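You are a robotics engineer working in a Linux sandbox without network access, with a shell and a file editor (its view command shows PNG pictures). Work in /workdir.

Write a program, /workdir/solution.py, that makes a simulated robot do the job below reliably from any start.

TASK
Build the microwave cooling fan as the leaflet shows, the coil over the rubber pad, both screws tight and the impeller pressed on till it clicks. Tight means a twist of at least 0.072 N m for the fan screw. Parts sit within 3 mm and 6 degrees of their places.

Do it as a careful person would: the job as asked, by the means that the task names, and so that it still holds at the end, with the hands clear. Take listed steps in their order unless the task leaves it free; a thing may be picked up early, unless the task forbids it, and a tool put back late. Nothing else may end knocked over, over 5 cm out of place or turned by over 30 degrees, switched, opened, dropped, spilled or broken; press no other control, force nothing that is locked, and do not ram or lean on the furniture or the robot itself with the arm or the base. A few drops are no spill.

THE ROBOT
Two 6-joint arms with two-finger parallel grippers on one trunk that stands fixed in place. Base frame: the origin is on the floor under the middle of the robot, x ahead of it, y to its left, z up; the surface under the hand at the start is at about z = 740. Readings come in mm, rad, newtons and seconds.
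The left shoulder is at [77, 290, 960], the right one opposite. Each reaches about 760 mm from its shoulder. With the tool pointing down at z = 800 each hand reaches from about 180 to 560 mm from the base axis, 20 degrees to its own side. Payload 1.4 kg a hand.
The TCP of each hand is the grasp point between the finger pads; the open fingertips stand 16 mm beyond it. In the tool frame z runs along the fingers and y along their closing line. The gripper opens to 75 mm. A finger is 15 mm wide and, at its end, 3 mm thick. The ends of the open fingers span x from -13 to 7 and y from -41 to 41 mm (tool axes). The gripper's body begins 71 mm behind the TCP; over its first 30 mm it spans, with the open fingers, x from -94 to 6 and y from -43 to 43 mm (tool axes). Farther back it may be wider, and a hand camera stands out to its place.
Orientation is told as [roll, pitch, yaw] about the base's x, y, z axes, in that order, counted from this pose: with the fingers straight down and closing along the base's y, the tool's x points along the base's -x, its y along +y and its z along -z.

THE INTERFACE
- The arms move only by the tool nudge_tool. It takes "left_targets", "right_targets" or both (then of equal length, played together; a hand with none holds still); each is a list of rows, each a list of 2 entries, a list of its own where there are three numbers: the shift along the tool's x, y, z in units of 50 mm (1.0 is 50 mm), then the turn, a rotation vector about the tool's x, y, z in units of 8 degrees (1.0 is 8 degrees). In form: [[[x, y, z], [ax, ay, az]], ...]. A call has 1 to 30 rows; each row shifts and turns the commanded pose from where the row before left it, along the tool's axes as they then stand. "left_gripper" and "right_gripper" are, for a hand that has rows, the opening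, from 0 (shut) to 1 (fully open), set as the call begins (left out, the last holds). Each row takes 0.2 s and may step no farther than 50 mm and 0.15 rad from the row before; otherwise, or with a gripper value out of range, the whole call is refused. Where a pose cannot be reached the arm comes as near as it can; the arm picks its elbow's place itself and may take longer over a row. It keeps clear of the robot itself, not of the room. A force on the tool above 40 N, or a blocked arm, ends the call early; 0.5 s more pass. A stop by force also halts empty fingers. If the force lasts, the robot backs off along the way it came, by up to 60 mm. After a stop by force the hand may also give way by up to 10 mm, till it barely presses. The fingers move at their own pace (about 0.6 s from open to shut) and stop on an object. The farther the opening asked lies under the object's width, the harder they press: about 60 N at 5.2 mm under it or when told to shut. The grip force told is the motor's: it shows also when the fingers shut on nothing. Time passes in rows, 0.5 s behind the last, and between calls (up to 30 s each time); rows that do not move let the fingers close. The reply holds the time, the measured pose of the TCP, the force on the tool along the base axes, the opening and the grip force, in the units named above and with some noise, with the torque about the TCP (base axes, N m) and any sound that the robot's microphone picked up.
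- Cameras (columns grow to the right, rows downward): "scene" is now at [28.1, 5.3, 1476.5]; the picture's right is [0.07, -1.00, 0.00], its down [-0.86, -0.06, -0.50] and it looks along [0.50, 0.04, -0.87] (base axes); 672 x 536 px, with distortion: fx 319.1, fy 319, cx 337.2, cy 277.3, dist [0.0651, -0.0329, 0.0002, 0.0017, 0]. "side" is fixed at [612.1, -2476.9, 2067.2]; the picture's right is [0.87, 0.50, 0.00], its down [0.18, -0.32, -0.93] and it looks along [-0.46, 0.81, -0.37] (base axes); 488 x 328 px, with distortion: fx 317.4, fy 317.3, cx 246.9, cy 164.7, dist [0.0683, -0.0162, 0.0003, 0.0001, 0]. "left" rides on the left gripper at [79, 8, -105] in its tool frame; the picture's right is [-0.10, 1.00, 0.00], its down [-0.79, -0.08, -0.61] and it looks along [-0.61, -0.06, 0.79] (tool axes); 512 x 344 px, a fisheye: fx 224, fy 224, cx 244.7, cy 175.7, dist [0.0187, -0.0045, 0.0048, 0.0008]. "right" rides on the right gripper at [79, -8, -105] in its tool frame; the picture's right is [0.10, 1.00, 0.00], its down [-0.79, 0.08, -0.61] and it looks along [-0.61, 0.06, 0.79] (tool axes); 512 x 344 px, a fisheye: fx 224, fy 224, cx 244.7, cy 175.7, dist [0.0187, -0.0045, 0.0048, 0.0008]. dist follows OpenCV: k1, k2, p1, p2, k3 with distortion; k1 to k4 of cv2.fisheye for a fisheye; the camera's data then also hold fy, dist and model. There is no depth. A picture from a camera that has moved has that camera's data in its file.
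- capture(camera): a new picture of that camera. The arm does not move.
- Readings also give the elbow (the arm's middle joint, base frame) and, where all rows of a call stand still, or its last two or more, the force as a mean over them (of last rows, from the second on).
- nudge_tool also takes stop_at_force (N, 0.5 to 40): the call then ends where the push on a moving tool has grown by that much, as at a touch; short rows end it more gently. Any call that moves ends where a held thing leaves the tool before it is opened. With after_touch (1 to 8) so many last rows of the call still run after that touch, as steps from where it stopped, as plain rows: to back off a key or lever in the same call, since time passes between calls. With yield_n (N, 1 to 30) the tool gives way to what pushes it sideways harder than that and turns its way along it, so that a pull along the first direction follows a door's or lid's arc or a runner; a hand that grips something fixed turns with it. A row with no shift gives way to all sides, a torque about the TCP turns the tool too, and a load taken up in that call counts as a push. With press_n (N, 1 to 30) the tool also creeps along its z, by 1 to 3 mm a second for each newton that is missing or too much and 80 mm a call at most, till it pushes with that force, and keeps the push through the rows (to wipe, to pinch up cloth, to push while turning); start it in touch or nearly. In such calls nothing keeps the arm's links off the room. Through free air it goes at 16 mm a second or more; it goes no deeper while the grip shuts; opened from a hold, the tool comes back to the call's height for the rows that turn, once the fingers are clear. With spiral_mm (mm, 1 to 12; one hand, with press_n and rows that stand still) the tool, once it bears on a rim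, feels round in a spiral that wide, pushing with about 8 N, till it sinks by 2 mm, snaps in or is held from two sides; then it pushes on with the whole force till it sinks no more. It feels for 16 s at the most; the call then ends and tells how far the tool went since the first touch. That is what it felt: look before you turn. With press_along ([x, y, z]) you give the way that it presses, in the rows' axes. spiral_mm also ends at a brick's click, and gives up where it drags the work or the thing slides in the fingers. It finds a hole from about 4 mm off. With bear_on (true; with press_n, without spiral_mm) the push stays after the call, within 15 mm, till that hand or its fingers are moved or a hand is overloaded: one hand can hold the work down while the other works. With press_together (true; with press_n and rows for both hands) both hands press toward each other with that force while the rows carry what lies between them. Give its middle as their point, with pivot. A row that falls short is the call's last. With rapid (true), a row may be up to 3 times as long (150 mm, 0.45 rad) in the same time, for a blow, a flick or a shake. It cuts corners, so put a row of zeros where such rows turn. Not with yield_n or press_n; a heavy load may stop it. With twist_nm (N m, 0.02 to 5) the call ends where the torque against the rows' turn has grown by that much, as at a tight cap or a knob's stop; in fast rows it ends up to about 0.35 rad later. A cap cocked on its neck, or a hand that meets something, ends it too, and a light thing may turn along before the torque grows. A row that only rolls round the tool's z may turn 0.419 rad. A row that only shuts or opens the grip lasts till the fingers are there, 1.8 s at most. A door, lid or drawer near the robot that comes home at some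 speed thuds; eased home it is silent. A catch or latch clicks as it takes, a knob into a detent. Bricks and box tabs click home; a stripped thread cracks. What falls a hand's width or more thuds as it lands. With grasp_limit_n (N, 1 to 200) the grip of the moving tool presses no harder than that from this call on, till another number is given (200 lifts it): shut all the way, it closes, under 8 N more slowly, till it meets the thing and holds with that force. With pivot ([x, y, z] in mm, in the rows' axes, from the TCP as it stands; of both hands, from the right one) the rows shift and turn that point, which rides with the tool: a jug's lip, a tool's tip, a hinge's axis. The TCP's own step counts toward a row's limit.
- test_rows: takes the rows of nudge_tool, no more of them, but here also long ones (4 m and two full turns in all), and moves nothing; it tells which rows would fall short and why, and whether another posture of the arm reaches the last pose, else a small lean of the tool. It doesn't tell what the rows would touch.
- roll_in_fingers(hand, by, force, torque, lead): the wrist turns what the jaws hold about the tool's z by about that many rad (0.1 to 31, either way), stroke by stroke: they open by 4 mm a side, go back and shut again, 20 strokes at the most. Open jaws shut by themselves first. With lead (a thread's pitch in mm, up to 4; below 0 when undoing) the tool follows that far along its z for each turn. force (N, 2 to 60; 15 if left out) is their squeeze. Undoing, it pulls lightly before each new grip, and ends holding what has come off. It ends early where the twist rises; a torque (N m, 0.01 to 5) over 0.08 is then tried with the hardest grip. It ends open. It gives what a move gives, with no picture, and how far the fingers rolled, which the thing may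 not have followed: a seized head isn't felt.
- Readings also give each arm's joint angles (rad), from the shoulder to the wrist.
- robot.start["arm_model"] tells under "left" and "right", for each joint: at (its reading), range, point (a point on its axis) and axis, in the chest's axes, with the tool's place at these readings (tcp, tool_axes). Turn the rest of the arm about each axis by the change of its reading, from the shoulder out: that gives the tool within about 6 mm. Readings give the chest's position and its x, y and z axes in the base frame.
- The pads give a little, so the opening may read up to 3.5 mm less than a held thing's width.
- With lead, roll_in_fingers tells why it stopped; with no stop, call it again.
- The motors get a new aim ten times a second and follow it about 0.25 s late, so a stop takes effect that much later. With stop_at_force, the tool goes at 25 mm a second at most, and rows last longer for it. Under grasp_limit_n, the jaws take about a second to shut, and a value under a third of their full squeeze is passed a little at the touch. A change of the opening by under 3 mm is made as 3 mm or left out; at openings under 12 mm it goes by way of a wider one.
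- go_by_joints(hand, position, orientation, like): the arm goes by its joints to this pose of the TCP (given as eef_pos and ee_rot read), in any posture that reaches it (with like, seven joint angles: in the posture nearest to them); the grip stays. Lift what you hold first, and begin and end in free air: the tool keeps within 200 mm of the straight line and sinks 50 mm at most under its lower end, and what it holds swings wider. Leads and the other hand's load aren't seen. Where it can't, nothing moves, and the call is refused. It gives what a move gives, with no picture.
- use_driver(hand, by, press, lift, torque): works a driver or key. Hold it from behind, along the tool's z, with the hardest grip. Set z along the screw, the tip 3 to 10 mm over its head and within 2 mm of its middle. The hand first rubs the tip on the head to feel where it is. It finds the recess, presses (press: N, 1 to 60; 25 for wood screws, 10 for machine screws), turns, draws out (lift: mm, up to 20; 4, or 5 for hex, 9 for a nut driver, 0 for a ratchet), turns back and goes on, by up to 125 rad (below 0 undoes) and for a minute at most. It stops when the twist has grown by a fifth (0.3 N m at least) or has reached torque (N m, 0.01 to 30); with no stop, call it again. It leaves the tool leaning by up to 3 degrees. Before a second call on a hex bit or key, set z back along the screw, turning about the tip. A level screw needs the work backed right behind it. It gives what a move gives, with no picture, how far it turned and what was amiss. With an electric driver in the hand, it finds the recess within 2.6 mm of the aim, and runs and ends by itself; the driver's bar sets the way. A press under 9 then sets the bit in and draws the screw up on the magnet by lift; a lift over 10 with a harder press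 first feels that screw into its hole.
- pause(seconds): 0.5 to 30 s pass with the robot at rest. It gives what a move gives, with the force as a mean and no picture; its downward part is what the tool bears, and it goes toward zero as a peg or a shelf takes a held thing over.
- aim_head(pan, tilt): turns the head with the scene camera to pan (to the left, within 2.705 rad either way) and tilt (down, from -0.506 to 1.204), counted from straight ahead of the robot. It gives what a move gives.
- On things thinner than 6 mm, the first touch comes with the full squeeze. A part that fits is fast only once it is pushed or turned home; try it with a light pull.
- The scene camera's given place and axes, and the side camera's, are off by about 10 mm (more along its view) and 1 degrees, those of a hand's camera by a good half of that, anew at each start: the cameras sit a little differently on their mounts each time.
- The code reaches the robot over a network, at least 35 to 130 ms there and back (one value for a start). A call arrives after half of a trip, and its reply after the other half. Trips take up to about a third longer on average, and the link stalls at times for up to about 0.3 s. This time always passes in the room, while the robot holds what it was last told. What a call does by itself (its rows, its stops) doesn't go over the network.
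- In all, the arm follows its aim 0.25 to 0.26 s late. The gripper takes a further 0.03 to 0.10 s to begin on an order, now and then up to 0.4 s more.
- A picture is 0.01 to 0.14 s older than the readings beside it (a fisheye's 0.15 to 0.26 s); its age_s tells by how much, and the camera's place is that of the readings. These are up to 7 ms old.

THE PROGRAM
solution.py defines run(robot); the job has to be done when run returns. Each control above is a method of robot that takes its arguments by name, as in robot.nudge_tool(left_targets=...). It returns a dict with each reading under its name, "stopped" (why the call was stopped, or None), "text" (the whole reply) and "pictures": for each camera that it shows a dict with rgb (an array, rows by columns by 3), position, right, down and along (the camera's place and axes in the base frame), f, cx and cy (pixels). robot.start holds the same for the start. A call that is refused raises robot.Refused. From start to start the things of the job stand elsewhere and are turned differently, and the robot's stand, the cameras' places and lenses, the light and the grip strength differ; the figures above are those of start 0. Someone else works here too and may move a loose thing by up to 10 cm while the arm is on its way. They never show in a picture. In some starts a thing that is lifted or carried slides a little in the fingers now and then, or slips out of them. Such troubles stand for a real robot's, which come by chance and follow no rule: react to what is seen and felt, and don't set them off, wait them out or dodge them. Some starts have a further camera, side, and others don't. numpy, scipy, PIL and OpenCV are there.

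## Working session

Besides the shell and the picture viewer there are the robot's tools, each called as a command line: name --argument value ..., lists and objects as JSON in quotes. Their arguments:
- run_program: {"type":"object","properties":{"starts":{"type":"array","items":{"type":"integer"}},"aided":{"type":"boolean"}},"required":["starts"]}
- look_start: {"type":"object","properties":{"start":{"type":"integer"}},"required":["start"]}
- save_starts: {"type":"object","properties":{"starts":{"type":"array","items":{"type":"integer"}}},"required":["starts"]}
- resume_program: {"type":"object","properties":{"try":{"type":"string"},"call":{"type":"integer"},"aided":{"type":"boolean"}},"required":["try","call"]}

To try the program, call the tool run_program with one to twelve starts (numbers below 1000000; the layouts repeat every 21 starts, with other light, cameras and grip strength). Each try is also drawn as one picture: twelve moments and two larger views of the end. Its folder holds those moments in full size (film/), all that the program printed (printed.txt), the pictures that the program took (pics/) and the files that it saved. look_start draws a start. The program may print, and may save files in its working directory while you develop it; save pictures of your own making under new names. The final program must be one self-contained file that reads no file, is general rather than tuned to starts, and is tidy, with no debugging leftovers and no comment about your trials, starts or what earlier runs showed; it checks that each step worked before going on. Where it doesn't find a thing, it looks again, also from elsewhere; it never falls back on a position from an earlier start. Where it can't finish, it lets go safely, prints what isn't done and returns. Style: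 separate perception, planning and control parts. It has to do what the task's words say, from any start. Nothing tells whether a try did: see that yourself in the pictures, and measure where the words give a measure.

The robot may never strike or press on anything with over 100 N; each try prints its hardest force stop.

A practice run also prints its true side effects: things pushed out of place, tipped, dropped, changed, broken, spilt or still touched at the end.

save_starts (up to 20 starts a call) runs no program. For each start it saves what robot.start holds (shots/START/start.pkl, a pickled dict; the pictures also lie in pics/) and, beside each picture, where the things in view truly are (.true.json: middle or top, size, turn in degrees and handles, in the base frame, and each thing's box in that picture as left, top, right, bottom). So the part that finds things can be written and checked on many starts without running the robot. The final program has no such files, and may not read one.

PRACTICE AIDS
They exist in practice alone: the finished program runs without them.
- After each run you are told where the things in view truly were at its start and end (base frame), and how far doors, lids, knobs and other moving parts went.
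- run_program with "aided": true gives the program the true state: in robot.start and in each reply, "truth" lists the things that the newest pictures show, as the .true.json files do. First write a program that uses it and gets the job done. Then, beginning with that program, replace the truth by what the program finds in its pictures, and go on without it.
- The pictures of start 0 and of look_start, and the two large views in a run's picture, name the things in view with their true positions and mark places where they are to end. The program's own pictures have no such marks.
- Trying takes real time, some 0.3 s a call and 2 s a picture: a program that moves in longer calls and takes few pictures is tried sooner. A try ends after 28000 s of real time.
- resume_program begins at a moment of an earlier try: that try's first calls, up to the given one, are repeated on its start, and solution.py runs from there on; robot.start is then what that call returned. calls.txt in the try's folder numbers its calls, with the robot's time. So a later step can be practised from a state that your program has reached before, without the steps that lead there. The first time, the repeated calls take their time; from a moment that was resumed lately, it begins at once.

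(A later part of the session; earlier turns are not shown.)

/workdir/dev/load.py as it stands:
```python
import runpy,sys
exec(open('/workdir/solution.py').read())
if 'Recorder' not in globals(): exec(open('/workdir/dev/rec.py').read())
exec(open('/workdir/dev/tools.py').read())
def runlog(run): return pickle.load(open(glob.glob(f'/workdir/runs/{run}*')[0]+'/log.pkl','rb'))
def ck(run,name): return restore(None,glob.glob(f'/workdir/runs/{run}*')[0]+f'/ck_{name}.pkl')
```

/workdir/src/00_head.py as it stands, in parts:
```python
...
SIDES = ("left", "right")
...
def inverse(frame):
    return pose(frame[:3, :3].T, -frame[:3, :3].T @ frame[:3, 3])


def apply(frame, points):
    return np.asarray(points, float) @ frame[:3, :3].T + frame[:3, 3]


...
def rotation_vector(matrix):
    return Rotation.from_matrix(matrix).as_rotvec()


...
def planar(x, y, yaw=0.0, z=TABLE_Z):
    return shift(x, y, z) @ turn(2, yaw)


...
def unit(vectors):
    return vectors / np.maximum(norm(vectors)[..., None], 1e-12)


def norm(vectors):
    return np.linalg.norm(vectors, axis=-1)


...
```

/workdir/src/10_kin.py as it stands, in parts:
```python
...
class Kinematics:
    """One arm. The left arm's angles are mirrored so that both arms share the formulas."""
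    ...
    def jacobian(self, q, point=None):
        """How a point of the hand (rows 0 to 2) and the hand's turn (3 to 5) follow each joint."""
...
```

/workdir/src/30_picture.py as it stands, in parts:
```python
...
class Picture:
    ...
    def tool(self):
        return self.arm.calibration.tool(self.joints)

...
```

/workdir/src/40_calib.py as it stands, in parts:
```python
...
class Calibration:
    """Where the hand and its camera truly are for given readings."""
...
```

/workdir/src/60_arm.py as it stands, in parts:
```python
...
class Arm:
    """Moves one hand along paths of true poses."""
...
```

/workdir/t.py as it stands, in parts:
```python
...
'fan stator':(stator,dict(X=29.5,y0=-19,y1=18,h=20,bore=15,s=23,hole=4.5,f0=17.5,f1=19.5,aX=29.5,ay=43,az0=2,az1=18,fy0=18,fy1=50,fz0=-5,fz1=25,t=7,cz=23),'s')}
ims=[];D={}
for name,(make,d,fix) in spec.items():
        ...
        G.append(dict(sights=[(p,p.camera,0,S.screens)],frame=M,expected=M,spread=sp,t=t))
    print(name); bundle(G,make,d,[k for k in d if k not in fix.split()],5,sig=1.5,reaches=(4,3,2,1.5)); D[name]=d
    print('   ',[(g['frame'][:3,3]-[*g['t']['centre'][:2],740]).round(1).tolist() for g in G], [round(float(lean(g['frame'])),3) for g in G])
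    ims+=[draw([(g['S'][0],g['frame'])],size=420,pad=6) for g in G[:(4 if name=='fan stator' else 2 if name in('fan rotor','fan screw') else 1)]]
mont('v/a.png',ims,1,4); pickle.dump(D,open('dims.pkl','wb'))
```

View /workdir/v/a.png

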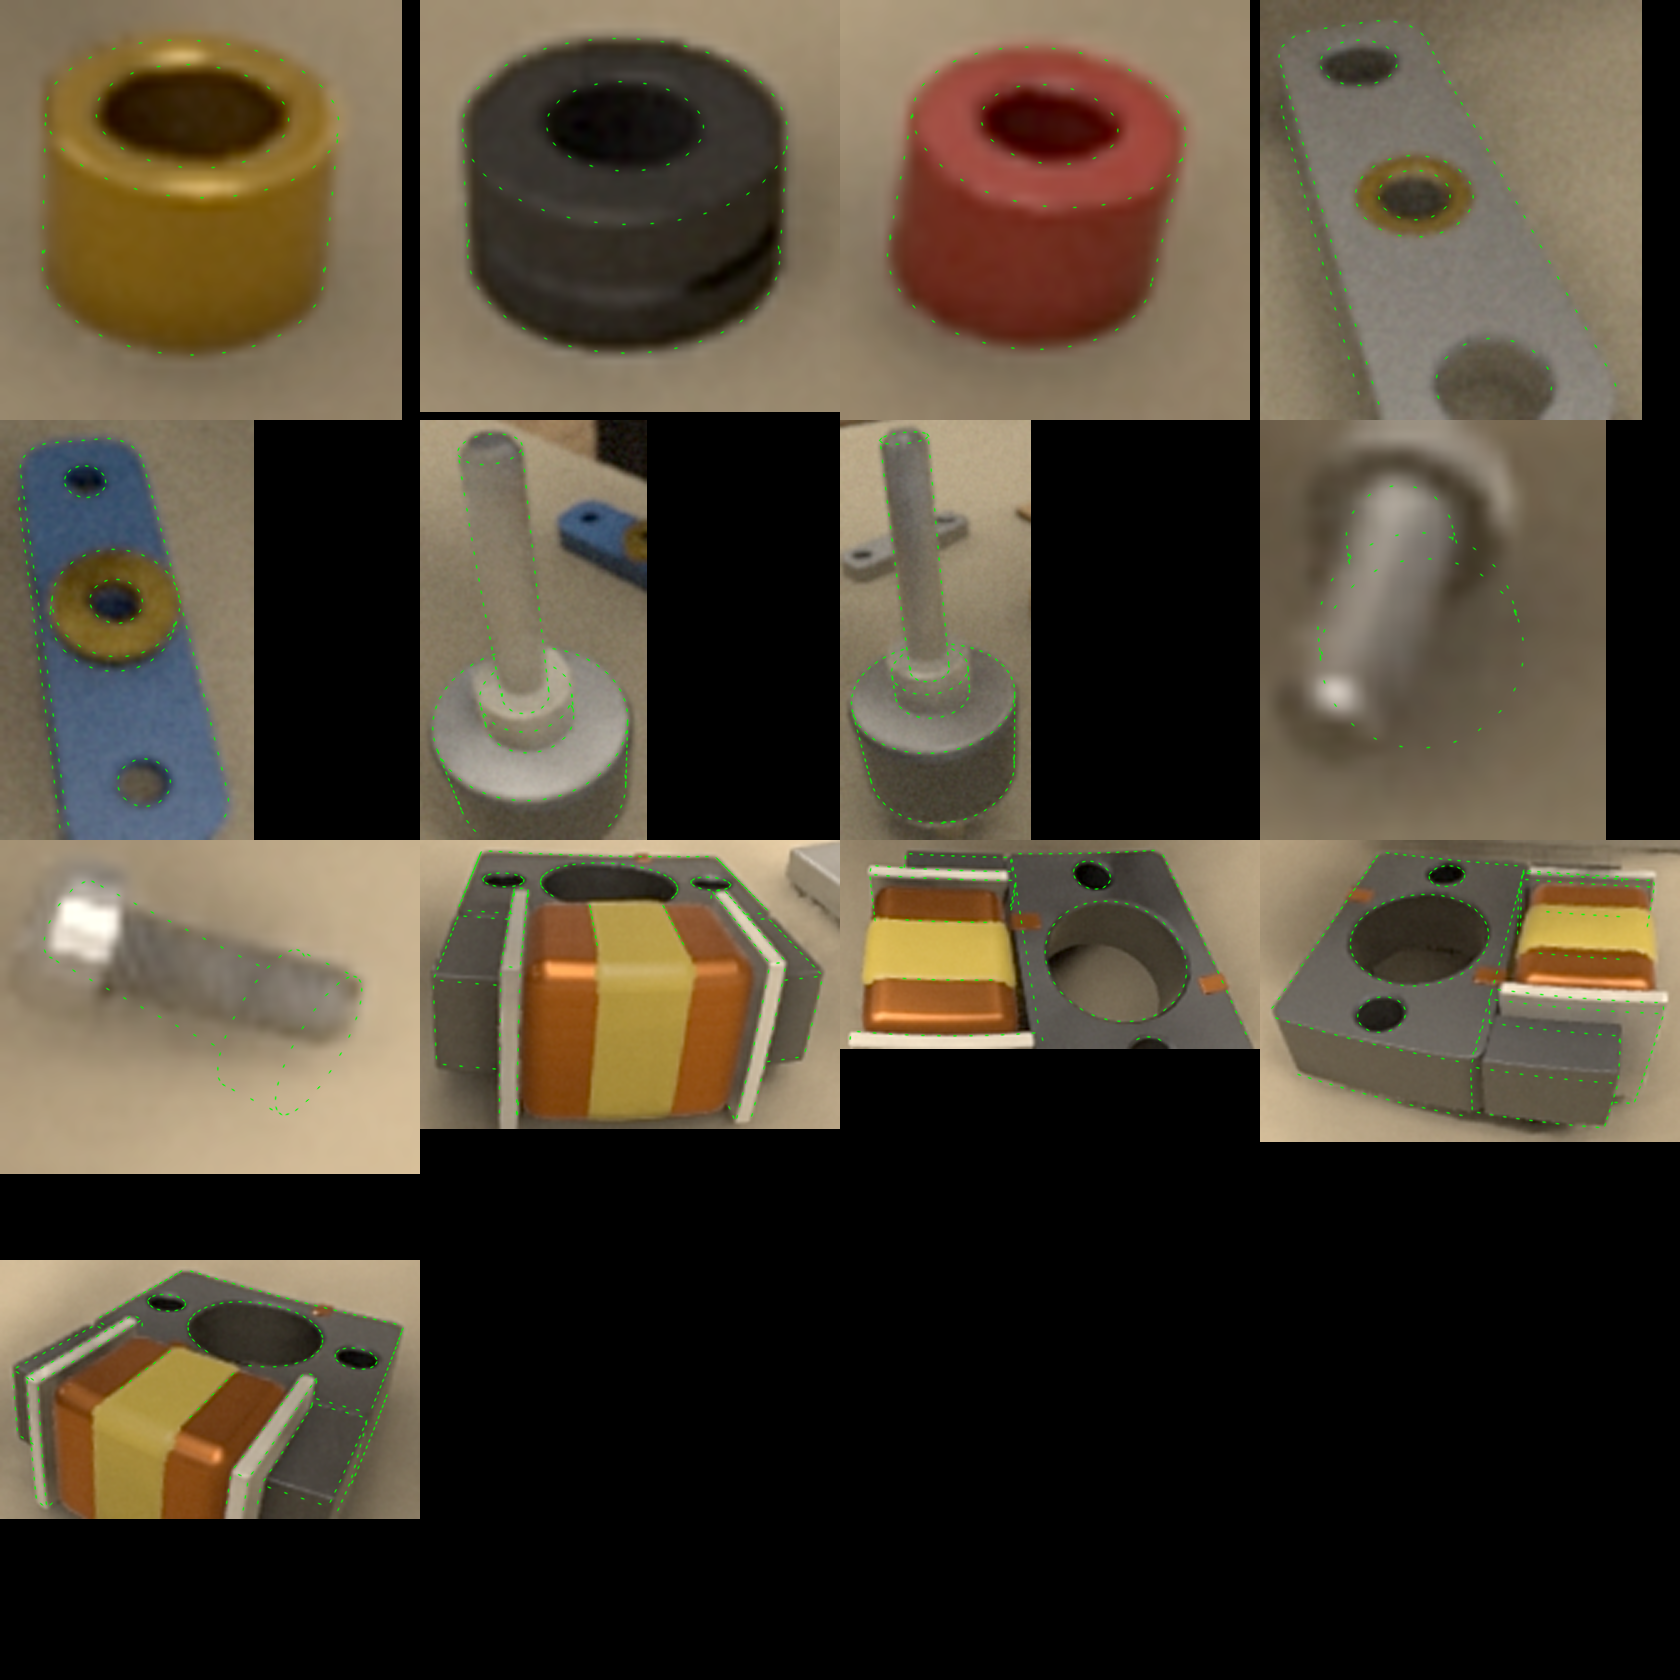

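```bash
cd /workdir && cat >> t.py <<'EOF'
EOF
python - <<'EOF'
s=open('/workdir/t.py').read()
s=s.replace("    ims+=[draw","    ALL.append((name,G))\n    ims+=[draw").replace("ims=[];D={}","ims=[];D={};ALL=[]").replace("print(name); bundle","bundle").replace("    print('   ',","    0 and print('   ',")
s+='''
obs=[]
for name,G in ALL:
    if name in('fan screw','fan stator'): continue
    for g in G:
        p=g['S'][0].picture; c=apply(g['frame'],[0,0,40 if name=='fan rotor' else 5]); w=np.array([*g['t']['centre'][:2],780 if name=='fan rotor' else 745])
        obs.append((p.arm.side,name,p.joints,apply(inverse(p.camera),c),w,p.arm.calibration))
pickle.dump([o[:5] for o in obs],open('obs.pkl','wb'))
for h in SIDES:
    O=[o for o in obs if o[0]==h]; cal=O[0][5]; print(h,cal.values*1e3)
    for o in O:
        C=cal.tool(o[2]); print('  ',o[1][:12],o[2],'cam',o[3].round(0),'err world',(apply(C@cal.mount,o[3])-o[4]).round(1),'tool',(C[:3,:3].T@(apply(C@cal.mount,o[3])-o[4])).round(1))
'''
open('/workdir/t.py','w').write(s)
EOF
python t.py | grep -v quality
```

```text
left [  11.13   -0.65  -18.72   33.97  -22.76  -92.67    0.      0.33    0.92    9.83   16.71   -0.    670.1    97.67 -437.2     2.25   -3.89   -0.6    81.72  229.54  753.34]
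   flat bearing [-0.    0.32  2.5  -0.34  1.44 -0.1 ] cam [-18. -46.  75.] err world [-2.   2.4  0.6] tool [ 0.7  2.9 -1.3]
   flat bearing [0.14 0.44 2.17 0.57 2.45 1.75] cam [-29. -56.  87.] err world [-3.4  3.   0.1] tool [ 2.1 -3.1 -2.5]
   flat bearing [ 0.26  0.41  2.25  0.47  1.54 -1.49] cam [ 15. -55. 117.] err world [-2.4  3.6 -0.6] tool [-4.1  1.3  0.8]
   blue bearing [-0.85  0.29  2.38  0.13  1.82  0.68] cam [-22. -59.  98.] err world [-0.2 -3.4  0.1] tool [-3.2 -0.5  1.2]
   blue bearing [-0.66  0.14  2.76 -0.39  2.16  0.74] cam [-13. -48.  90.] err world [ 0.3 -3.9  0.5] tool [-3.1 -0.1  2.5]
   blue bearing [-0.64  0.18  2.3   0.61  1.28 -1.34] cam [ 14. -94. 124.] err world [ 0.3 -2.2 -0.5] tool [ 1.5 -1.8 -0. ]
   fan rotor [-0.6   0.25  2.33  0.6   2.13  1.77] cam [  7. -45.  73.] err world [-2.8 -4.9  0.3] tool [-4.9  0.9  2.6]
   fan rotor [-0.51  0.35  2.22  0.65  1.   -1.63] cam [  2. -33.  81.] err world [1.2 5.3 1.2] tool [-5.1  0.8  2. ]
   fan rotor [-0.53  0.2   2.54 -0.23  1.36 -0.22] cam [ -7. -27.  88.] err world [ 6.6 -0.7  1.2] tool [-6.   0.2  3. ]
   fan rotor [-0.5   0.24  2.46 -0.09  1.84  0.51] cam [-12. -24.  94.] err world [ 2.  -7.1  0.6] tool [-6.2 -2.4  3.2]
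   fan rotor [-0.36  0.46  2.02  0.47  1.5  -0.4 ] cam [-12. -60.  84.] err world [ 1.1  0.  -0.7] tool [-0.9 -0.1  0.9]
right [   8.48  -16.35   -8.95   -2.3    18.65   32.69    0.      0.62    0.99   11.03   18.52   -0.   1238.9   392.8  -589.01   -3.61   -6.42   -0.62  -81.71 -229.53  753.77]
   brass spacer [ 0.29  0.36  2.52 -0.48  1.09 -0.47] cam [  3. -53.  85.] err world [5.  3.4 0.4] tool [-4.  -1.9  4.1]
   brass spacer [0.38 0.43 2.16 0.44 2.15 1.31] cam [ 11. -66.  88.] err world [2.  2.1 0.3] tool [ 0.3  2.9 -0.6]
   brass spacer [ 0.6   0.46  2.13  0.57  1.48 -1.7 ] cam [  4. -54. 128.] err world [ 3.9  5.4 -0.3] tool [-1.6 -6.5  0.4]
   rubber gromm [ 0.67  0.5   2.13  0.59  0.82 -1.68] cam [ 10. -50.  99.] err world [1.8 6.4 0.2] tool [-2.8 -5.6  2.2]
   rubber gromm [0.77 0.45 2.11 0.72 2.05 1.77] cam [ -1. -66. 100.] err world [ 1.2  1.3 -0.8] tool [0.7 1.7 0.5]
   rubber gromm [ 0.77  0.39  2.65 -0.74  1.51 -0.07] cam [ 10. -38.  85.] err world [3.2 5.8 1. ] tool [-5.   1.4  4.3]
   thrust colla [ 0.47  0.51  2.04  0.76  0.7  -1.81] cam [-25. -72.  99.] err world [3.  9.2 0. ] tool [-3.8 -7.7  4.4]
   thrust colla [ 0.77  0.43  2.38 -0.08  2.24  0.91] cam [ 30. -34. 109.] err world [6.5 3.2 0.6] tool [-4.1  5.   3.3]
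   thrust colla [0.35 0.48 2.13 0.57 1.44 1.46] cam [ 28. -56. 142.] err world [ 2.7  5.  -0.1] tool [3.3 4.6 0.5]
```

```bash
cd /workdir && cp t.py dev/dims1.py && cat > t.py <<'EOF'
exec(open('dev/load.py').read())
out=pickle.load(open('runs/009_start1/out.pkl','rb')); st=pickle.load(open('shots/1/start.pkl','rb')); obs=pickle.load(open('obs.pkl','rb'))
B=planar(462,-37,np.radians(-91))
for h in SIDES:
    O=[o for o in out if o[0]==h and o[4]>.55]; K=Kinematics(h,st); cal=Calibration(K,O[0][5])
    q=np.array([o[1]['joints']-Arm.LASH*o[1]['sense']-Arm.WIND_UP*o[1]['strain'] for o in O]); M=np.array([o[2] for o in O]); C=np.array([o[3] for o in O])
    J=K.jacobian(q,B[:3,3]); L=np.kron(np.eye(2),B[:3,:3].T)@J*.001; W=np.linalg.inv(np.linalg.cholesky(C+L@L.swapaxes(1,2)+np.diag([.04]*3+[1e-6]*3)))
    for mode in('free','truth','scale','scale+truth'):
        def res(x,raw=False):
            m=M.copy(); m[:,:3,3]*=1+(x[21]*.02 if 'scale' in mode else 0); P=planar(462+x[22],-37+x[23],np.radians(-91)+x[24]/100)
            E=inverse(P)@cal.tool(q,cal.USUAL+x[:21]*cal.SPREAD)@cal.mount@m; e=np.c_[E[:,:3,3],rotation_vector(E[:,:3,:3])]
            if raw: return e
            return np.r_[(W@e[...,None]).ravel(),x[:22],x[22:]/(.3 if 'truth' in mode else 10)]
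        r=least_squares(res,np.zeros(25)); e=res(r.x,True); cal.values=cal.USUAL+r.x[:21]*cal.SPREAD
        print(h,mode,'cost %.0f'%r.cost,'scale %.4f'%(1+r.x[21]*.02),'B',r.x[22:].round(1),'rms',e.std(0)*[1,1,1,1e3,1e3,1e3],'\n    ',(cal.values*np.r_[[1e3]*12,1,1,1,[1e3]*3,1,1,1]).round(1))
        E=[]
        for o in obs:
            if o[0]==h and o[1]!='fan rotor':
                T=cal.tool(o[2])@cal.mount; d=unit(T[:3,:3]@o[3]); w=o[4]-T[:3,3]; E.append(norm(w-d*(w@d)))
        print('     part misses',np.round(E,1))
EOF
python t.py
```

```text
left free cost 137 scale 1.0000 B [ 1.5 -2.2  0.2] rms [0.74 0.82 1.29 3.84 4.96 2.75] 
     [  1.3   8.1 -17.9  27.  -25.3 -92.9   0.    0.    1.1  10.7  22.8   0.    0.8   0.3  -1.8   3.5  -6.3  -1.1  -0.    0.    3.1]
     part misses [1.3 4.1 3.3 4.7 4.1 3.7]
left truth cost 139 scale 1.0000 B [ 0.1 -0.1  0.2] rms [0.76 0.84 1.28 3.94 4.93 2.76] 
     [  1.9   3.1 -14.5  27.6 -25.4 -92.2  -0.    0.2   1.1  10.2  23.6   0.    0.8   0.3  -1.9   3.8  -6.5  -1.1  -1.    1.3   2.5]
     part misses [2.8 6.2 5.3 4.  3.8 3.4]
left scale cost 106 scale 0.9815 B [-0.2 -0.7  0.2] rms [0.61 0.57 1.14 3.99 4.99 2.71] 
     [  1.3   4.3 -13.8  29.  -25.5 -93.4  -0.   -0.    1.1   7.9  17.5   0.   -0.5   0.2  -0.3   3.4  -6.8  -0.7   0.    0.   -1.2]
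     part misses [3.5 5.  3.9 3.4 2.4 3.5]
left scale+truth cost 107 scale 0.9814 B [-0.  -0.   0.2] rms [0.61 0.58 1.14 4.04 4.93 2.71] 
     [  1.8   4.  -13.6  29.  -25.5 -92.6   0.   -0.    1.1   7.9  17.6  -0.   -0.5   0.2  -0.3   3.7  -6.8  -0.7   0.1   0.4  -1.2]
     part misses [3.6 5.2 4.1 2.9 2.1 3.1]
right free cost 162 scale 1.0000 B [ 5.1  1.5 -0.4] rms [0.57 0.82 1.17 6.16 4.15 1.75] 
     [  3.1   3.2 -13.5  -3.1  17.9  47.2   0.   -0.1   1.    7.7  18.2  -0.    2.2   0.5  -1.3  -1.5  -8.8  -0.7  -0.1  -0.    4. ]
     part misses [2.9 3.8 4.  3.6 2.9 3.5 4.7 4.4 5.8]
right truth cost 171 scale 1.0000 B [ 0.3  0.2 -0. ] rms [0.6  0.88 1.16 6.1  4.22 1.78] 
     [ 6.4 -5.5 -8.8 -1.4 18.  46.7  0.   0.2  0.9  7.5 20.1 -0.   2.2  0.4 -1.5 -1.9 -9.1 -0.6 -2.9 -1.9  2.7]
     part misses [0.9 1.6 0.9 1.7 2.4 3.5 1.8 1.9 3. ]
right scale cost 115 scale 0.9810 B [ 3.1  0.2 -0.3] rms [0.51 0.73 0.92 6.22 3.85 1.63] 
     [  3.1  -6.5 -10.5   2.5  18.3  46.4  -0.    0.3   0.9   6.3  14.2  -0.    0.6   0.4   0.2  -2.4  -9.8  -0.5  -0.   -0.   -2. ]
     part misses [1.7 2.3 3.5 3.4 1.8 0.3 2.8 1.6 3.5]
right scale+truth cost 118 scale 0.9802 B [0.1 0.1 0. ] rms [0.49 0.75 0.91 6.23 3.89 1.64] 
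     [  6.2 -11.4  -8.1   3.6  18.3  46.2  -0.    0.5   0.9   6.2  15.   -0.    0.6   0.3   0.1  -2.5  -9.9  -0.4  -1.5  -0.9  -2.9]
     part misses [1.4 2.3 1.5 1.2 2.2 2.2 0.3 1.9 2.8]
```

```bash
cd /workdir && ls && wc -l src/*.py dev/*.py && cat build.sh && cat src/00_head.py src/10_kin.py
```

```text
build.sh
c1.pkl
c2.pkl
c3.pkl
dev
dims.pkl
finger.pkl
lay.py
mont.py
obs.pkl
pics
runs
shots
solution.py
src
start0
t.py
v
  120 src/00_head.py
   95 src/10_kin.py
  113 src/20_shapes.py
   58 src/22_hand.py
   15 src/24_parts.py
  146 src/30_picture.py
   82 src/40_calib.py
  158 src/60_arm.py
   30 dev/calib.py
   53 dev/dims1.py
   33 dev/e1.py
   32 dev/e2.py
   38 dev/e3.py
   24 dev/e4.py
   30 dev/kin0.py
   39 dev/lib0.py
    6 dev/load.py
   63 dev/rec.py
   43 dev/tools.py
  120 dev/vis0.py
   35 dev/x0.py
 1333 total
#!/bin/bash
# build.sh [dev files...]: concatenates the sources
cat src/*.py "$@" > solution.py; python -c "import solution"
"""Builds the microwave cooling fan from the parts scattered on the bench.

Lengths are in mm and angles in rad. A pose is a 4x4 matrix.
"""
import itertools
from dataclasses import dataclass, field
from functools import cached_property, lru_cache

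import cv2
import numpy as np
from scipy.optimize import least_squares
from scipy.spatial import ConvexHull
from scipy.spatial.transform import Rotation

cv2.setNumThreads(1)

TABLE_Z = 740.0
SIDES = ("left", "right")
UP = np.array([0.0, 0.0, 1.0])


class Failed(Exception):
    """A step did not work; the message says what was seen or felt."""


# ======================================================================
# Geometry
# ======================================================================

def pose(rotation=None, position=None):
    out = np.eye(4)
    if rotation is not None:
        out[:3, :3] = rotation
    if position is not None:
        out[:3, 3] = position
    return out


def shift(x, y, z):
    return pose(position=(x, y, z))


def moved(frame, step):
    """The frame shifted by a step given in the axes of its parent."""
    return pose(position=step) @ frame


def inverse(frame):
    return pose(frame[:3, :3].T, -frame[:3, :3].T @ frame[:3, 3])


def apply(frame, points):
    return np.asarray(points, float) @ frame[:3, :3].T + frame[:3, 3]


def rotation(vector):
    return cv2.Rodrigues(np.asarray(vector, float))[0]


def rotation_vector(matrix):
    return Rotation.from_matrix(matrix).as_rotvec()


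def from_twist(twist):
    return pose(rotation(twist[3:]), twist[:3])


def to_twist(frame):
    return np.r_[frame[:3, 3], rotation_vector(frame[:3, :3])]


def turn(axis, angle):
    """Poses turned about the x, y or z axis (0, 1, 2), one for each angle."""
    angle = np.asarray(angle, float)
    i, j = (axis + 1) % 3, (axis + 2) % 3
    out = np.tile(np.eye(4), angle.shape + (1, 1))
    out[..., i, i] = out[..., j, j] = np.cos(angle)
    out[..., j, i] = np.sin(angle)
    out[..., i, j] = -np.sin(angle)
    return out


def planar(x, y, yaw=0.0, z=TABLE_Z):
    return shift(x, y, z) @ turn(2, yaw)


def heading(frame):
    return np.arctan2(frame[1, 0], frame[0, 0])


def lean(frame):
    return np.arccos(np.clip(frame[2, 2], -1, 1))


def unit(vectors):
    return vectors / np.maximum(norm(vectors)[..., None], 1e-12)


def norm(vectors):
    return np.linalg.norm(vectors, axis=-1)


def wrap(angle, period=2 * np.pi):
    return (angle + period / 2) % period - period / 2


def blend(start, end, share):
    turned = rotation_vector(start[:3, :3].T @ end[:3, :3])
    return pose(start[:3, :3] @ rotation(turned * share),
                start[:3, 3] + share * (end[:3, 3] - start[:3, 3]))


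TOOL_DOWN = pose(np.diag([-1.0, 1.0, -1.0]))


def tool_pose(position, yaw=0.0, pitch=0.0):
    """A tool pointing down. Yaw 0 has the camera on the -x side; a negative pitch lowers it."""
    return shift(*position) @ turn(2, yaw) @ turn(1, pitch) @ TOOL_DOWN


# ======================================================================
# Kinematics
# ======================================================================

class Kinematics:
    """One arm. The left arm's angles are mirrored so that both arms share the formulas."""

    SHOULDER = 20.0
    UPPER = 264.0
    FORE = np.array([245.0, 60.0])
    WRIST = 74.0
    HAND = np.array([44.0, 0.0, 166.3])
    REAL_JOINTS = [0, 1, 3, 4, 5, 6]

    def __init__(self, side, start):
        self.sign = np.array([-1, 1, 1, 1, -1, -1] if side == "left" else [1] * 6)
        self.root = np.array([60.0, 300.0 if side == "left" else -300.0, 960.0])
        limits = np.array(start["arm_model"][side]["range"])[self.REAL_JOINTS]
        self.mirror_at = np.array([0, 0, 0, 0, np.pi if side == "left" else 0, 0])
        self.limits = np.sort(self.own_angles(limits.T).T, axis=1)

    def own_angles(self, angles):
        return self.mirror_at + self.sign * angles

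    def frames(self, q):
        """The frame after each joint, and the tool's."""
        q = np.moveaxis(np.asarray(q, float), -1, 0)
        right_angle = np.pi / 2
        out = [shift(*self.root) @ turn(2, q[0])]
        out.append(out[-1] @ shift(self.SHOULDER, 0, 0) @ turn(1, q[1]))
        out.append(out[-1] @ shift(0, 0, self.UPPER) @ turn(1, q[2] - right_angle))
        out.append(out[-1] @ shift(self.FORE[0], 0, self.FORE[1]) @ turn(1, q[3] - right_angle))
        out.append(out[-1] @ shift(0, 0, -self.WRIST) @ turn(0, right_angle - q[4]))
        out.append(out[-1] @ turn(2, -q[5]))
        out.append(out[-1] @ TOOL_DOWN @ shift(*self.HAND))
        return out

    def forward(self, q):
        return self.frames(q)[-1]

    def jacobian(self, q, point=None):
        """How a point of the hand (rows 0 to 2) and the hand's turn (3 to 5) follow each joint."""
        frames = self.frames(q)
        point = frames[-1][..., :3, 3] if point is None else point
        axes = np.stack([sign * frame[..., :3, column] for frame, column, sign
                         in zip(frames, (2, 1, 1, 1, 0, 2), (1, 1, 1, 1, -1, -1))], -2)
        arms = np.stack([point - frame[..., :3, 3] for frame in frames[:6]], -2)
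        return np.swapaxes(np.concatenate([np.cross(axes, arms), axes], -1), -1, -2)

    def solve(self, tools):
        """The joint angles for tool poses, and how far (rad) each stays inside the limits."""
        axes = tools[..., :3, :3]
        wrist = tools[..., :3, 3] - axes @ self.HAND - self.root
        swing = np.arctan2(wrist[..., 1], wrist[..., 0])
        local = turn(2, -swing)[..., :3, :3] @ axes @ TOOL_DOWN[:3, :3]
        pitch = np.arctan2(local[..., 0, 2], local[..., 2, 2])
        sideways = np.arcsin(np.clip(-local[..., 1, 2], -1, 1))
        roll = np.arctan2(local[..., 1, 0], local[..., 1, 1])
        out = np.hypot(wrist[..., 0], wrist[..., 1]) - self.SHOULDER + self.WRIST * np.sin(pitch)
        up = wrist[..., 2] + self.WRIST * np.cos(pitch)
        fore = norm(self.FORE)
        cosine = (out ** 2 + up ** 2 - self.UPPER ** 2 - fore ** 2) / (2 * self.UPPER * fore)
        bend = np.arccos(np.clip(cosine, -1, 1))
        shoulder = np.arctan2(out, up) - np.arctan2(fore * np.sin(bend), self.UPPER + fore * np.cos(bend))
        elbow = bend + np.arctan2(self.FORE[1], self.FORE[0])
        q = np.stack([swing, shoulder, elbow, pitch - shoulder - elbow + np.pi,
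                      np.pi / 2 - sideways, -roll], -1)
        return q, np.where(cosine < 1, self.margin(q), 1 - cosine)

    def margin(self, q):
        """How far the joints stay inside their limits, and the elbow from being straight."""
        bend = q[..., 2] - np.arctan2(self.FORE[1], self.FORE[0])
        return np.minimum(np.minimum(q - self.limits[:, 0], self.limits[:, 1] - q).min(-1), bend / 3)

    def refine(self, q, tool):
        """Joint angles that agree best with both the angle readings and the finer pose reading."""
        here = self.forward(q)
        error = np.r_[tool[:3, 3] - here[:3, 3], rotation_vector(tool[:3, :3] @ here[:3, :3].T)]
        jacobian = self.jacobian(q)
        noise = np.diag([0.1] * 3 + [0.0007] * 3) ** 2 / 0.001 ** 2
        return q + jacobian.T @ np.linalg.solve(jacobian @ jacobian.T + noise, error)

    def gravity_torques(self, q):
        """Rough torque (N m) of the arm's weight on each joint."""
        frames = self.frames(q)
        at = [frame[..., :3, 3] for frame in frames]
        hand = (frames[6] @ np.array([-35.0, 0.0, -80.0, 1.0]))[..., :3]
        masses = ((1.47, (at[1] + at[2]) / 2, 2), (0.98, (at[2] + at[3]) / 2, 3),
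                  (0.47, at[4], 4), (1.1, 0.35 * at[4] + 0.65 * hand, 6))
        torques = 0.0
        for mass, point, joints in masses:
            torques = torques - 9.81e-3 * mass * self.jacobian(q, point)[..., 2, :] * (np.arange(6) < joints)
        return torques
```

```bash
cd /workdir && cat src/20_shapes.py src/22_hand.py src/24_parts.py src/30_picture.py
```

```text
# ======================================================================
# Shapes
# ======================================================================

class Shape:
    """A rigid thing as a camera or a finger meets it: sampled edges and solid pieces."""

    def __init__(self, spacing=2.0):
        self.spacing = spacing
        self.points = np.empty((0, 3))
        self.tangents = np.empty((0, 3))
        self.blocks = []
        self.cylinders = []

    def _add_edge(self, points, tangents):
        self.points = np.vstack([self.points, points])
        self.tangents = np.vstack([self.tangents, np.broadcast_to(tangents, points.shape)])

    def line(self, *corners):
        corners = np.array(corners, float)
        for start, end in zip(corners, corners[1:]):
            self._add_edge(between(start, end, self.spacing), unit(end - start))
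        return self

    def circle(self, x, y, z, radius, arc=(0, 2 * np.pi)):
        angles = between(*np.array(arc)[:, None], min(self.spacing / radius, 0.5))[:, 0]
        across = np.c_[np.cos(angles), np.sin(angles), 0 * angles]
        self._add_edge(radius * across + (x, y, z), np.cross(UP, across))
        return self

    def rectangle(self, xs, ys, z, rounding=0.0):
        (x0, x1), (y0, y1), r = xs, ys, rounding
        for y in ys:
            self.line((x0 + r, y, z), (x1 - r, y, z))
        for x in xs:
            self.line((x, y0 + r, z), (x, y1 - r, z))
        return self

    def block(self, corners):
        """A convex solid without edges of its own."""
        self.blocks.append(np.unique(ConvexHull(corners).equations.round(6), axis=0))
        return self

    def box(self, xs, ys, zs, rounding=0.0):
        self.block(list(itertools.product(xs, ys, zs)))
        self.rectangle(xs, ys, zs[0], rounding).rectangle(xs, ys, zs[1], rounding)
        if not rounding:
            for x, y in itertools.product(xs, ys):
                self.line((x, y, zs[0]), (x, y, zs[1]))
        return self

    def cylinder(self, x, y, zs, radius, hole=0.0):
        self.cylinders.append((x, y, *zs, radius))
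        self.circle(x, y, zs[0], radius).circle(x, y, zs[1], radius)
        return self.circle(x, y, zs[1], hole) if hole else self

    def joined(self, other, offset):
        """This shape together with another one that is shifted by the offset."""
        out = Shape(self.spacing)
        out._add_edge(self.points, self.tangents)
        out._add_edge(other.points + offset, other.tangents)
        out.blocks = self.blocks + [np.c_[b[:, :3], b[:, 3] - b[:, :3] @ offset] for b in other.blocks]
        move = np.array([*offset, offset[2], 0.0])
        out.cylinders = self.cylinders + [tuple(c + move) for c in other.cylinders]
        return out

    def edges(self, eye):
        """Points and tangents of all edges, with the cylinders' outlines as seen from the eye."""
        points = [self.points]
        for x, y, low, high, radius in self.cylinders:
            toward = eye[:2] - (x, y)
            spread = np.arccos(radius / max(norm(toward), 1.01 * radius))
            for angle in np.arctan2(toward[1], toward[0]) + np.array([-spread, spread]):
                side = (x + radius * np.cos(angle), y + radius * np.sin(angle))
                points.append(between(np.r_[side, low], np.r_[side, high], self.spacing))
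        points = np.vstack(points)
        return points, np.vstack([self.tangents, np.tile(UP, (len(points) - len(self.points), 1))])

    def hides(self, eye, points, grown=-0.15):
        """Which points a solid hides from the eye."""
        ways = eye - points
        ways[np.abs(ways) < 1e-9] = 1e-9
        hidden = np.zeros(len(points), bool)
        for planes in self.blocks:
            rate = ways @ planes[:, :3].T + 1e-12
            cross = (grown - planes[:, 3] - points @ planes[:, :3].T) / rate
            hidden |= np.where(rate < 0, cross, 0).max(1, initial=0) < np.where(rate > 0, cross, 1).min(1, initial=1)
        flat = (ways[:, :2] ** 2).sum(1)
        for x, y, low, high, radius in self.cylinders:
            offsets = points[:, :2] - (x, y)
            middle = -(offsets * ways[:, :2]).sum(1) / flat
            half = np.sqrt(np.maximum(middle ** 2 - ((offsets ** 2).sum(1) - (radius + grown) ** 2) / flat, 0))
            ends = np.sort((np.array([low - grown, high + grown]) - points[:, 2:]) / ways[:, 2:], axis=1)
            hidden |= (np.maximum(np.maximum(middle - half, ends[:, 0]), 0)
                       < np.minimum(np.minimum(middle + half, ends[:, 1]), 1))
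        return hidden

    def distance(self, points):
        """A lower bound of each point's distance from the solids; below zero inside them."""
        out = np.full(points.shape[:-1], np.inf)
        for planes in self.blocks:
            out = np.minimum(out, (points @ planes[:, :3].T + planes[:, 3]).max(-1))
        for x, y, low, high, radius in self.cylinders:
            along = np.maximum(low - points[..., 2], points[..., 2] - high)
            out = np.minimum(out, np.maximum(np.hypot(points[..., 0] - x, points[..., 1] - y) - radius, along))
        return out


def between(start, end, spacing):
    count = max(1, int(round(norm(end - start) / spacing)))
    return start + (np.arange(count)[:, None] + 0.5) / count * (end - start)


class Hand:
    """The gripper in the tool's frame."""

    TIP = 16.0
    FRONT = 6.5
    BACK = -4.2
    FULL_OPENING = 75.0
    # Up the finger: z, its thickness, the x of its back edge and how far its inner face recedes.
    PROFILE = np.array([[TIP, 2.65, BACK, 0.0], [4.0, 4.75, -15.5, 0.0], [-12.0, 7.55, -30.0, 0.9],
                        [-29.0, 14.6, -45.2, 1.9], [-50.0, 23.2, -64.0, 3.0], [-58.0, 24.5, -72.0, 3.0]])
    CASING = [((-94, 7), (-45, 45), (-101, -57)), ((-78, -10), (-34, 34), (-235, -101)),
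              ((55, 102), (-31, 31), (-142, -90)), ((-10, 75), (-22, 22), (-150, -122))]

    @classmethod
    def finger(cls, opening, side, levels):
        """Corners of one finger, four at each of the chosen levels of the profile."""
        return np.array([[(x, side * (opening / 2 + y), z) for x, y in
                          ((cls.FRONT, gap), (cls.FRONT, thick), (back, thick), (back, gap))]
                         for z, thick, back, gap in cls.PROFILE[levels]])

    @classmethod
    @lru_cache(maxsize=64)
    def shape(cls, opening):
        shape = Shape()
        for side in (-1, 1):
            corners = cls.finger(opening, side, slice(None))
            shape.block(corners[:3].reshape(-1, 3)).block(corners[2:].reshape(-1, 3))
            shape.line(corners[0, 0], *corners[:5, 1])
            if opening > 30:
                shape.line(corners[0, 0], *corners[:4, 3])
        wide = max(45, opening / 2 + 25)
        shape.block(list(itertools.product((-94, 7), (-wide, wide), (-72, -57))))
        for extent in cls.CASING[:2]:
            shape.block(list(itertools.product(*extent)))
        return shape

    @classmethod
    @lru_cache(maxsize=64)
    def cloud(cls, opening):
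        """Points all over the hand, densest at the fingertips."""
        points = []
        for side in (-1, 1):
            corners = cls.finger(opening, side, slice(None))
            for z in np.r_[16:-12:-4, -12:-60:-7.5]:
                ring = np.apply_along_axis(lambda c: np.interp(-z, -cls.PROFILE[:, 0], c), 0, corners)
                spacing = 4 + (cls.TIP - z) / 14
                points += [ring, *(between(a, b, spacing) for a, b in zip(ring, np.roll(ring, 1, 0)))]
        for extent in cls.CASING:
            grid = np.meshgrid(*(np.linspace(a, b, 2 + int((b - a) / 16)) for a, b in extent), indexing="ij")
            grid = np.stack(grid, -1).reshape(-1, 3)
            points.append(grid[(grid[..., None] == extent).any((1, 2)) & (grid[:, 2] > -160)])
        return np.vstack(points)

    @classmethod
    def tips(cls, opening):
        return np.vstack([cls.finger(opening, side, [0])[0] for side in (-1, 1)])


POST_SPACING = 23.0
MOTOR_Y = -2.77
POST_TOP = 72.0


def base_shape():
    shape = Shape(spacing=4.0).block(list(itertools.product((-70.5, 70.5), (-58, 58), (0, 10))))
    shape.rectangle((-70.5, 70.5), (-58, 58), 10, rounding=3)
    shape.rectangle((-35.94, 35.94), (-52, -39.46), 10)
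    shape.box((-11.9, 11.9), (25.2, 40.76), (10, 31.85))
    for x in (-POST_SPACING, POST_SPACING):
        shape.cylinder(x, MOTOR_Y, (10, 71.3), 4, hole=1.9)
    return shape


# ======================================================================
# Perception: pictures and edge fits
# ======================================================================

class Picture:
    """One picture of a hand's fisheye camera, with the arm's state when it was taken."""

    RIM = 246
    BORDER = 3

    def __init__(self, data, arm):
        self.arm, self.joints, self.opening = arm, arm.joints, arm.opening
        self.rgb = data["rgb"]
        self.size = np.array(self.rgb.shape[1::-1])
        self.focal = np.array([data["f"], data["fy"]])
        self.centre = np.array([data["cx"], data["cy"]])
        self.distortion = np.r_[np.asarray(data["dist"])[::-1], 1.0]

    @property
    def tool(self):
        return self.arm.calibration.tool(self.joints)

    @property
    def camera(self):
        return self.tool @ self.arm.calibration.mount

    @cached_property
    def smooth(self):
        return cv2.GaussianBlur(self.rgb.astype(np.float32), (0, 0), 0.6)

    @lru_cache(maxsize=4)
    def gradient(self, blur):
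        soft = cv2.GaussianBlur(self.smooth, (0, 0), blur)
        return np.stack(np.gradient(soft, axis=(1, 0)), -1)

    def project(self, points):
        """Pixels of points given in the camera's frame."""
        off_axis = np.maximum(np.hypot(points[..., 0], points[..., 1]), 1e-9)
        angle = np.arctan2(off_axis, points[..., 2])
        scale = angle * np.polyval(self.distortion, angle ** 2) / off_axis
        return points[..., :2] * scale[..., None] * self.focal + self.centre

    def rays(self, pixels):
        """Unit directions, in the camera's frame, in which pixels look."""
        flat = (np.asarray(pixels, float) - self.centre) / self.focal
        angle = bent = np.maximum(norm(flat), 1e-9)
        for _ in range(6):
            angle = bent / np.polyval(self.distortion, angle ** 2)
        return np.concatenate([flat * (np.sin(angle) / bent)[..., None], np.cos(angle)[..., None]], -1)

    def inside(self, pixels):
        return ((pixels > self.BORDER).all(-1) & (pixels < self.size - 1 - self.BORDER).all(-1)
                & (norm(pixels - self.centre) < self.RIM))

    def find_edges(self, pixels, normals, reach):
        """How far along each normal the nearest strong edge lies, and its contrast."""
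        steps = np.arange(-reach - 1, reach + 1.01, 0.5)
        lines = (pixels[:, None] + steps[:, None] * normals[:, None]).astype(np.float32)
        profiles = cv2.remap(self.smooth, lines, None, cv2.INTER_CUBIC, borderMode=cv2.BORDER_REPLICATE)
        slopes, steps = norm(profiles[:, 2:] - profiles[:, :-2]), steps[2:-2]
        before, here, after = slopes[:, :-2], slopes[:, 1:-1], slopes[:, 2:]
        merit = np.sqrt(here) * np.exp(-(steps / reach) ** 2) * (here >= before) * (here > after)
        best = np.arange(len(pixels)), merit.argmax(1)
        bend = np.minimum(before[best] - 2 * here[best] + after[best], -1e-6)
        contrast = here[best] * (merit[best] > 0)
        return steps[best[1]] + np.clip(0.25 * (before[best] - after[best]) / bend, -0.5, 0.5), contrast


@dataclass
class Sight:
    """A shape in a picture. The camera and the screens, which may hide it, share one frame."""

    picture: Picture
    shape: Shape
    camera: np.ndarray
    screens: list = field(default_factory=list)

    def edges(self, frame):
        """The visible edge points of the shape at this pose, with their pixels and normals."""
        to_camera = inverse(self.camera) @ frame
        eye = inverse(to_camera)[:3, 3]
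        points, tangents = self.shape.edges(eye)
        pixels = self.picture.project(apply(to_camera, points))
        shown = self.picture.inside(pixels) & ~self.shape.hides(eye, points)
        for shape, place in self.screens:
            back = inverse(place)
            shown[shown] = ~shape.hides(apply(back, self.camera[:3, 3]), apply(back @ frame, points[shown]), 0.6)
        along = self.picture.project(apply(to_camera, points + 0.1 * tangents)) - pixels
        return points[shown], pixels[shown], unit(along[shown])[:, ::-1] * (1, -1)

    def linearised(self, frame, reach):
        """How the edges move with a twist of the pose, how far off they are, and their weights."""
        points, pixels, normals = self.edges(frame)
        if not len(points):
            return np.empty((0, 6)), np.empty(0), np.empty(0)
        to_camera = inverse(self.camera) @ frame
        nearby = self.picture.project(apply(to_camera, points + 0.01 * np.eye(3)[:, None]))
        slopes = ((nearby - pixels) * normals).sum(-1).T / 0.01
        offsets, contrast = self.picture.find_edges(pixels, normals, reach)
        return np.c_[slopes, np.cross(points, slopes)], offsets, contrast ** 2 / (contrast ** 2 + 30)


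@dataclass
class Fit:
    frame: np.ndarray
    covariance: np.ndarray
    quality: float
    count: int


def fit_pose(sights, frame, spread, reaches=(4, 3, 2, 2, 1.5, 1.5), expected=None):
    """Moves a shape onto its edges. The spread bounds the twist away from the expected pose."""
    expected = frame if expected is None else expected
    prior = np.diag(1 / np.asarray(spread, float) ** 2)
    for reach in reaches:
        slopes, offsets, strength = map(np.concatenate, zip(*(s.linearised(frame, reach) for s in sights)))
        drift, step = to_twist(inverse(expected) @ frame), np.zeros(6)
        for tolerance in np.maximum(0.35, reach * np.array([0.5, 0.3, 0.22, 0.17])):
            weights = strength / (1 + ((offsets - slopes @ step) / tolerance) ** 2) ** 2 / (3 * tolerance ** 2)
            information = slopes.T @ (slopes * weights[:, None]) + prior
            step = np.linalg.solve(information, slopes.T @ (weights * offsets) - prior @ drift)
        frame = frame @ from_twist(step)
    agreement = strength * np.exp(-((offsets - slopes @ step) / 0.8) ** 2)
    return Fit(frame, np.linalg.inv(information), agreement.sum() / max(len(agreement), 8), len(agreement))


def scan(sight, frame, steps, blur=1.2):
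    """How well the shape's edges lie on the picture's for each shift (in the camera's parent axes)."""
    points, _, normals = sight.edges(frame)
    if len(points) < 8:
        return np.zeros(len(steps))
    chosen = slice(None, None, 1 + len(points) // 160)
    back = inverse(sight.camera)
    spots = apply(back @ frame, points[chosen]) + (steps @ back[:3, :3].T)[:, None]
    pixels = np.clip(np.rint(sight.picture.project(spots)).astype(int), 0, sight.picture.size - 1)
    across = np.einsum("spcd,pd->spc", sight.picture.gradient(blur)[pixels[..., 1], pixels[..., 0]], normals[chosen])
    contrast = norm(across) * blur
    return (contrast / (contrast + 6)).mean(1)


def lattice(spacing, *extents):
    """All points of a grid that reaches this far either way along each axis."""
    axes = [np.arange(-(e // spacing), e // spacing + 1) * spacing for e in extents]
    return np.stack(np.meshgrid(*axes, indexing="ij"), -1).reshape(-1, len(extents)).astype(float)
```

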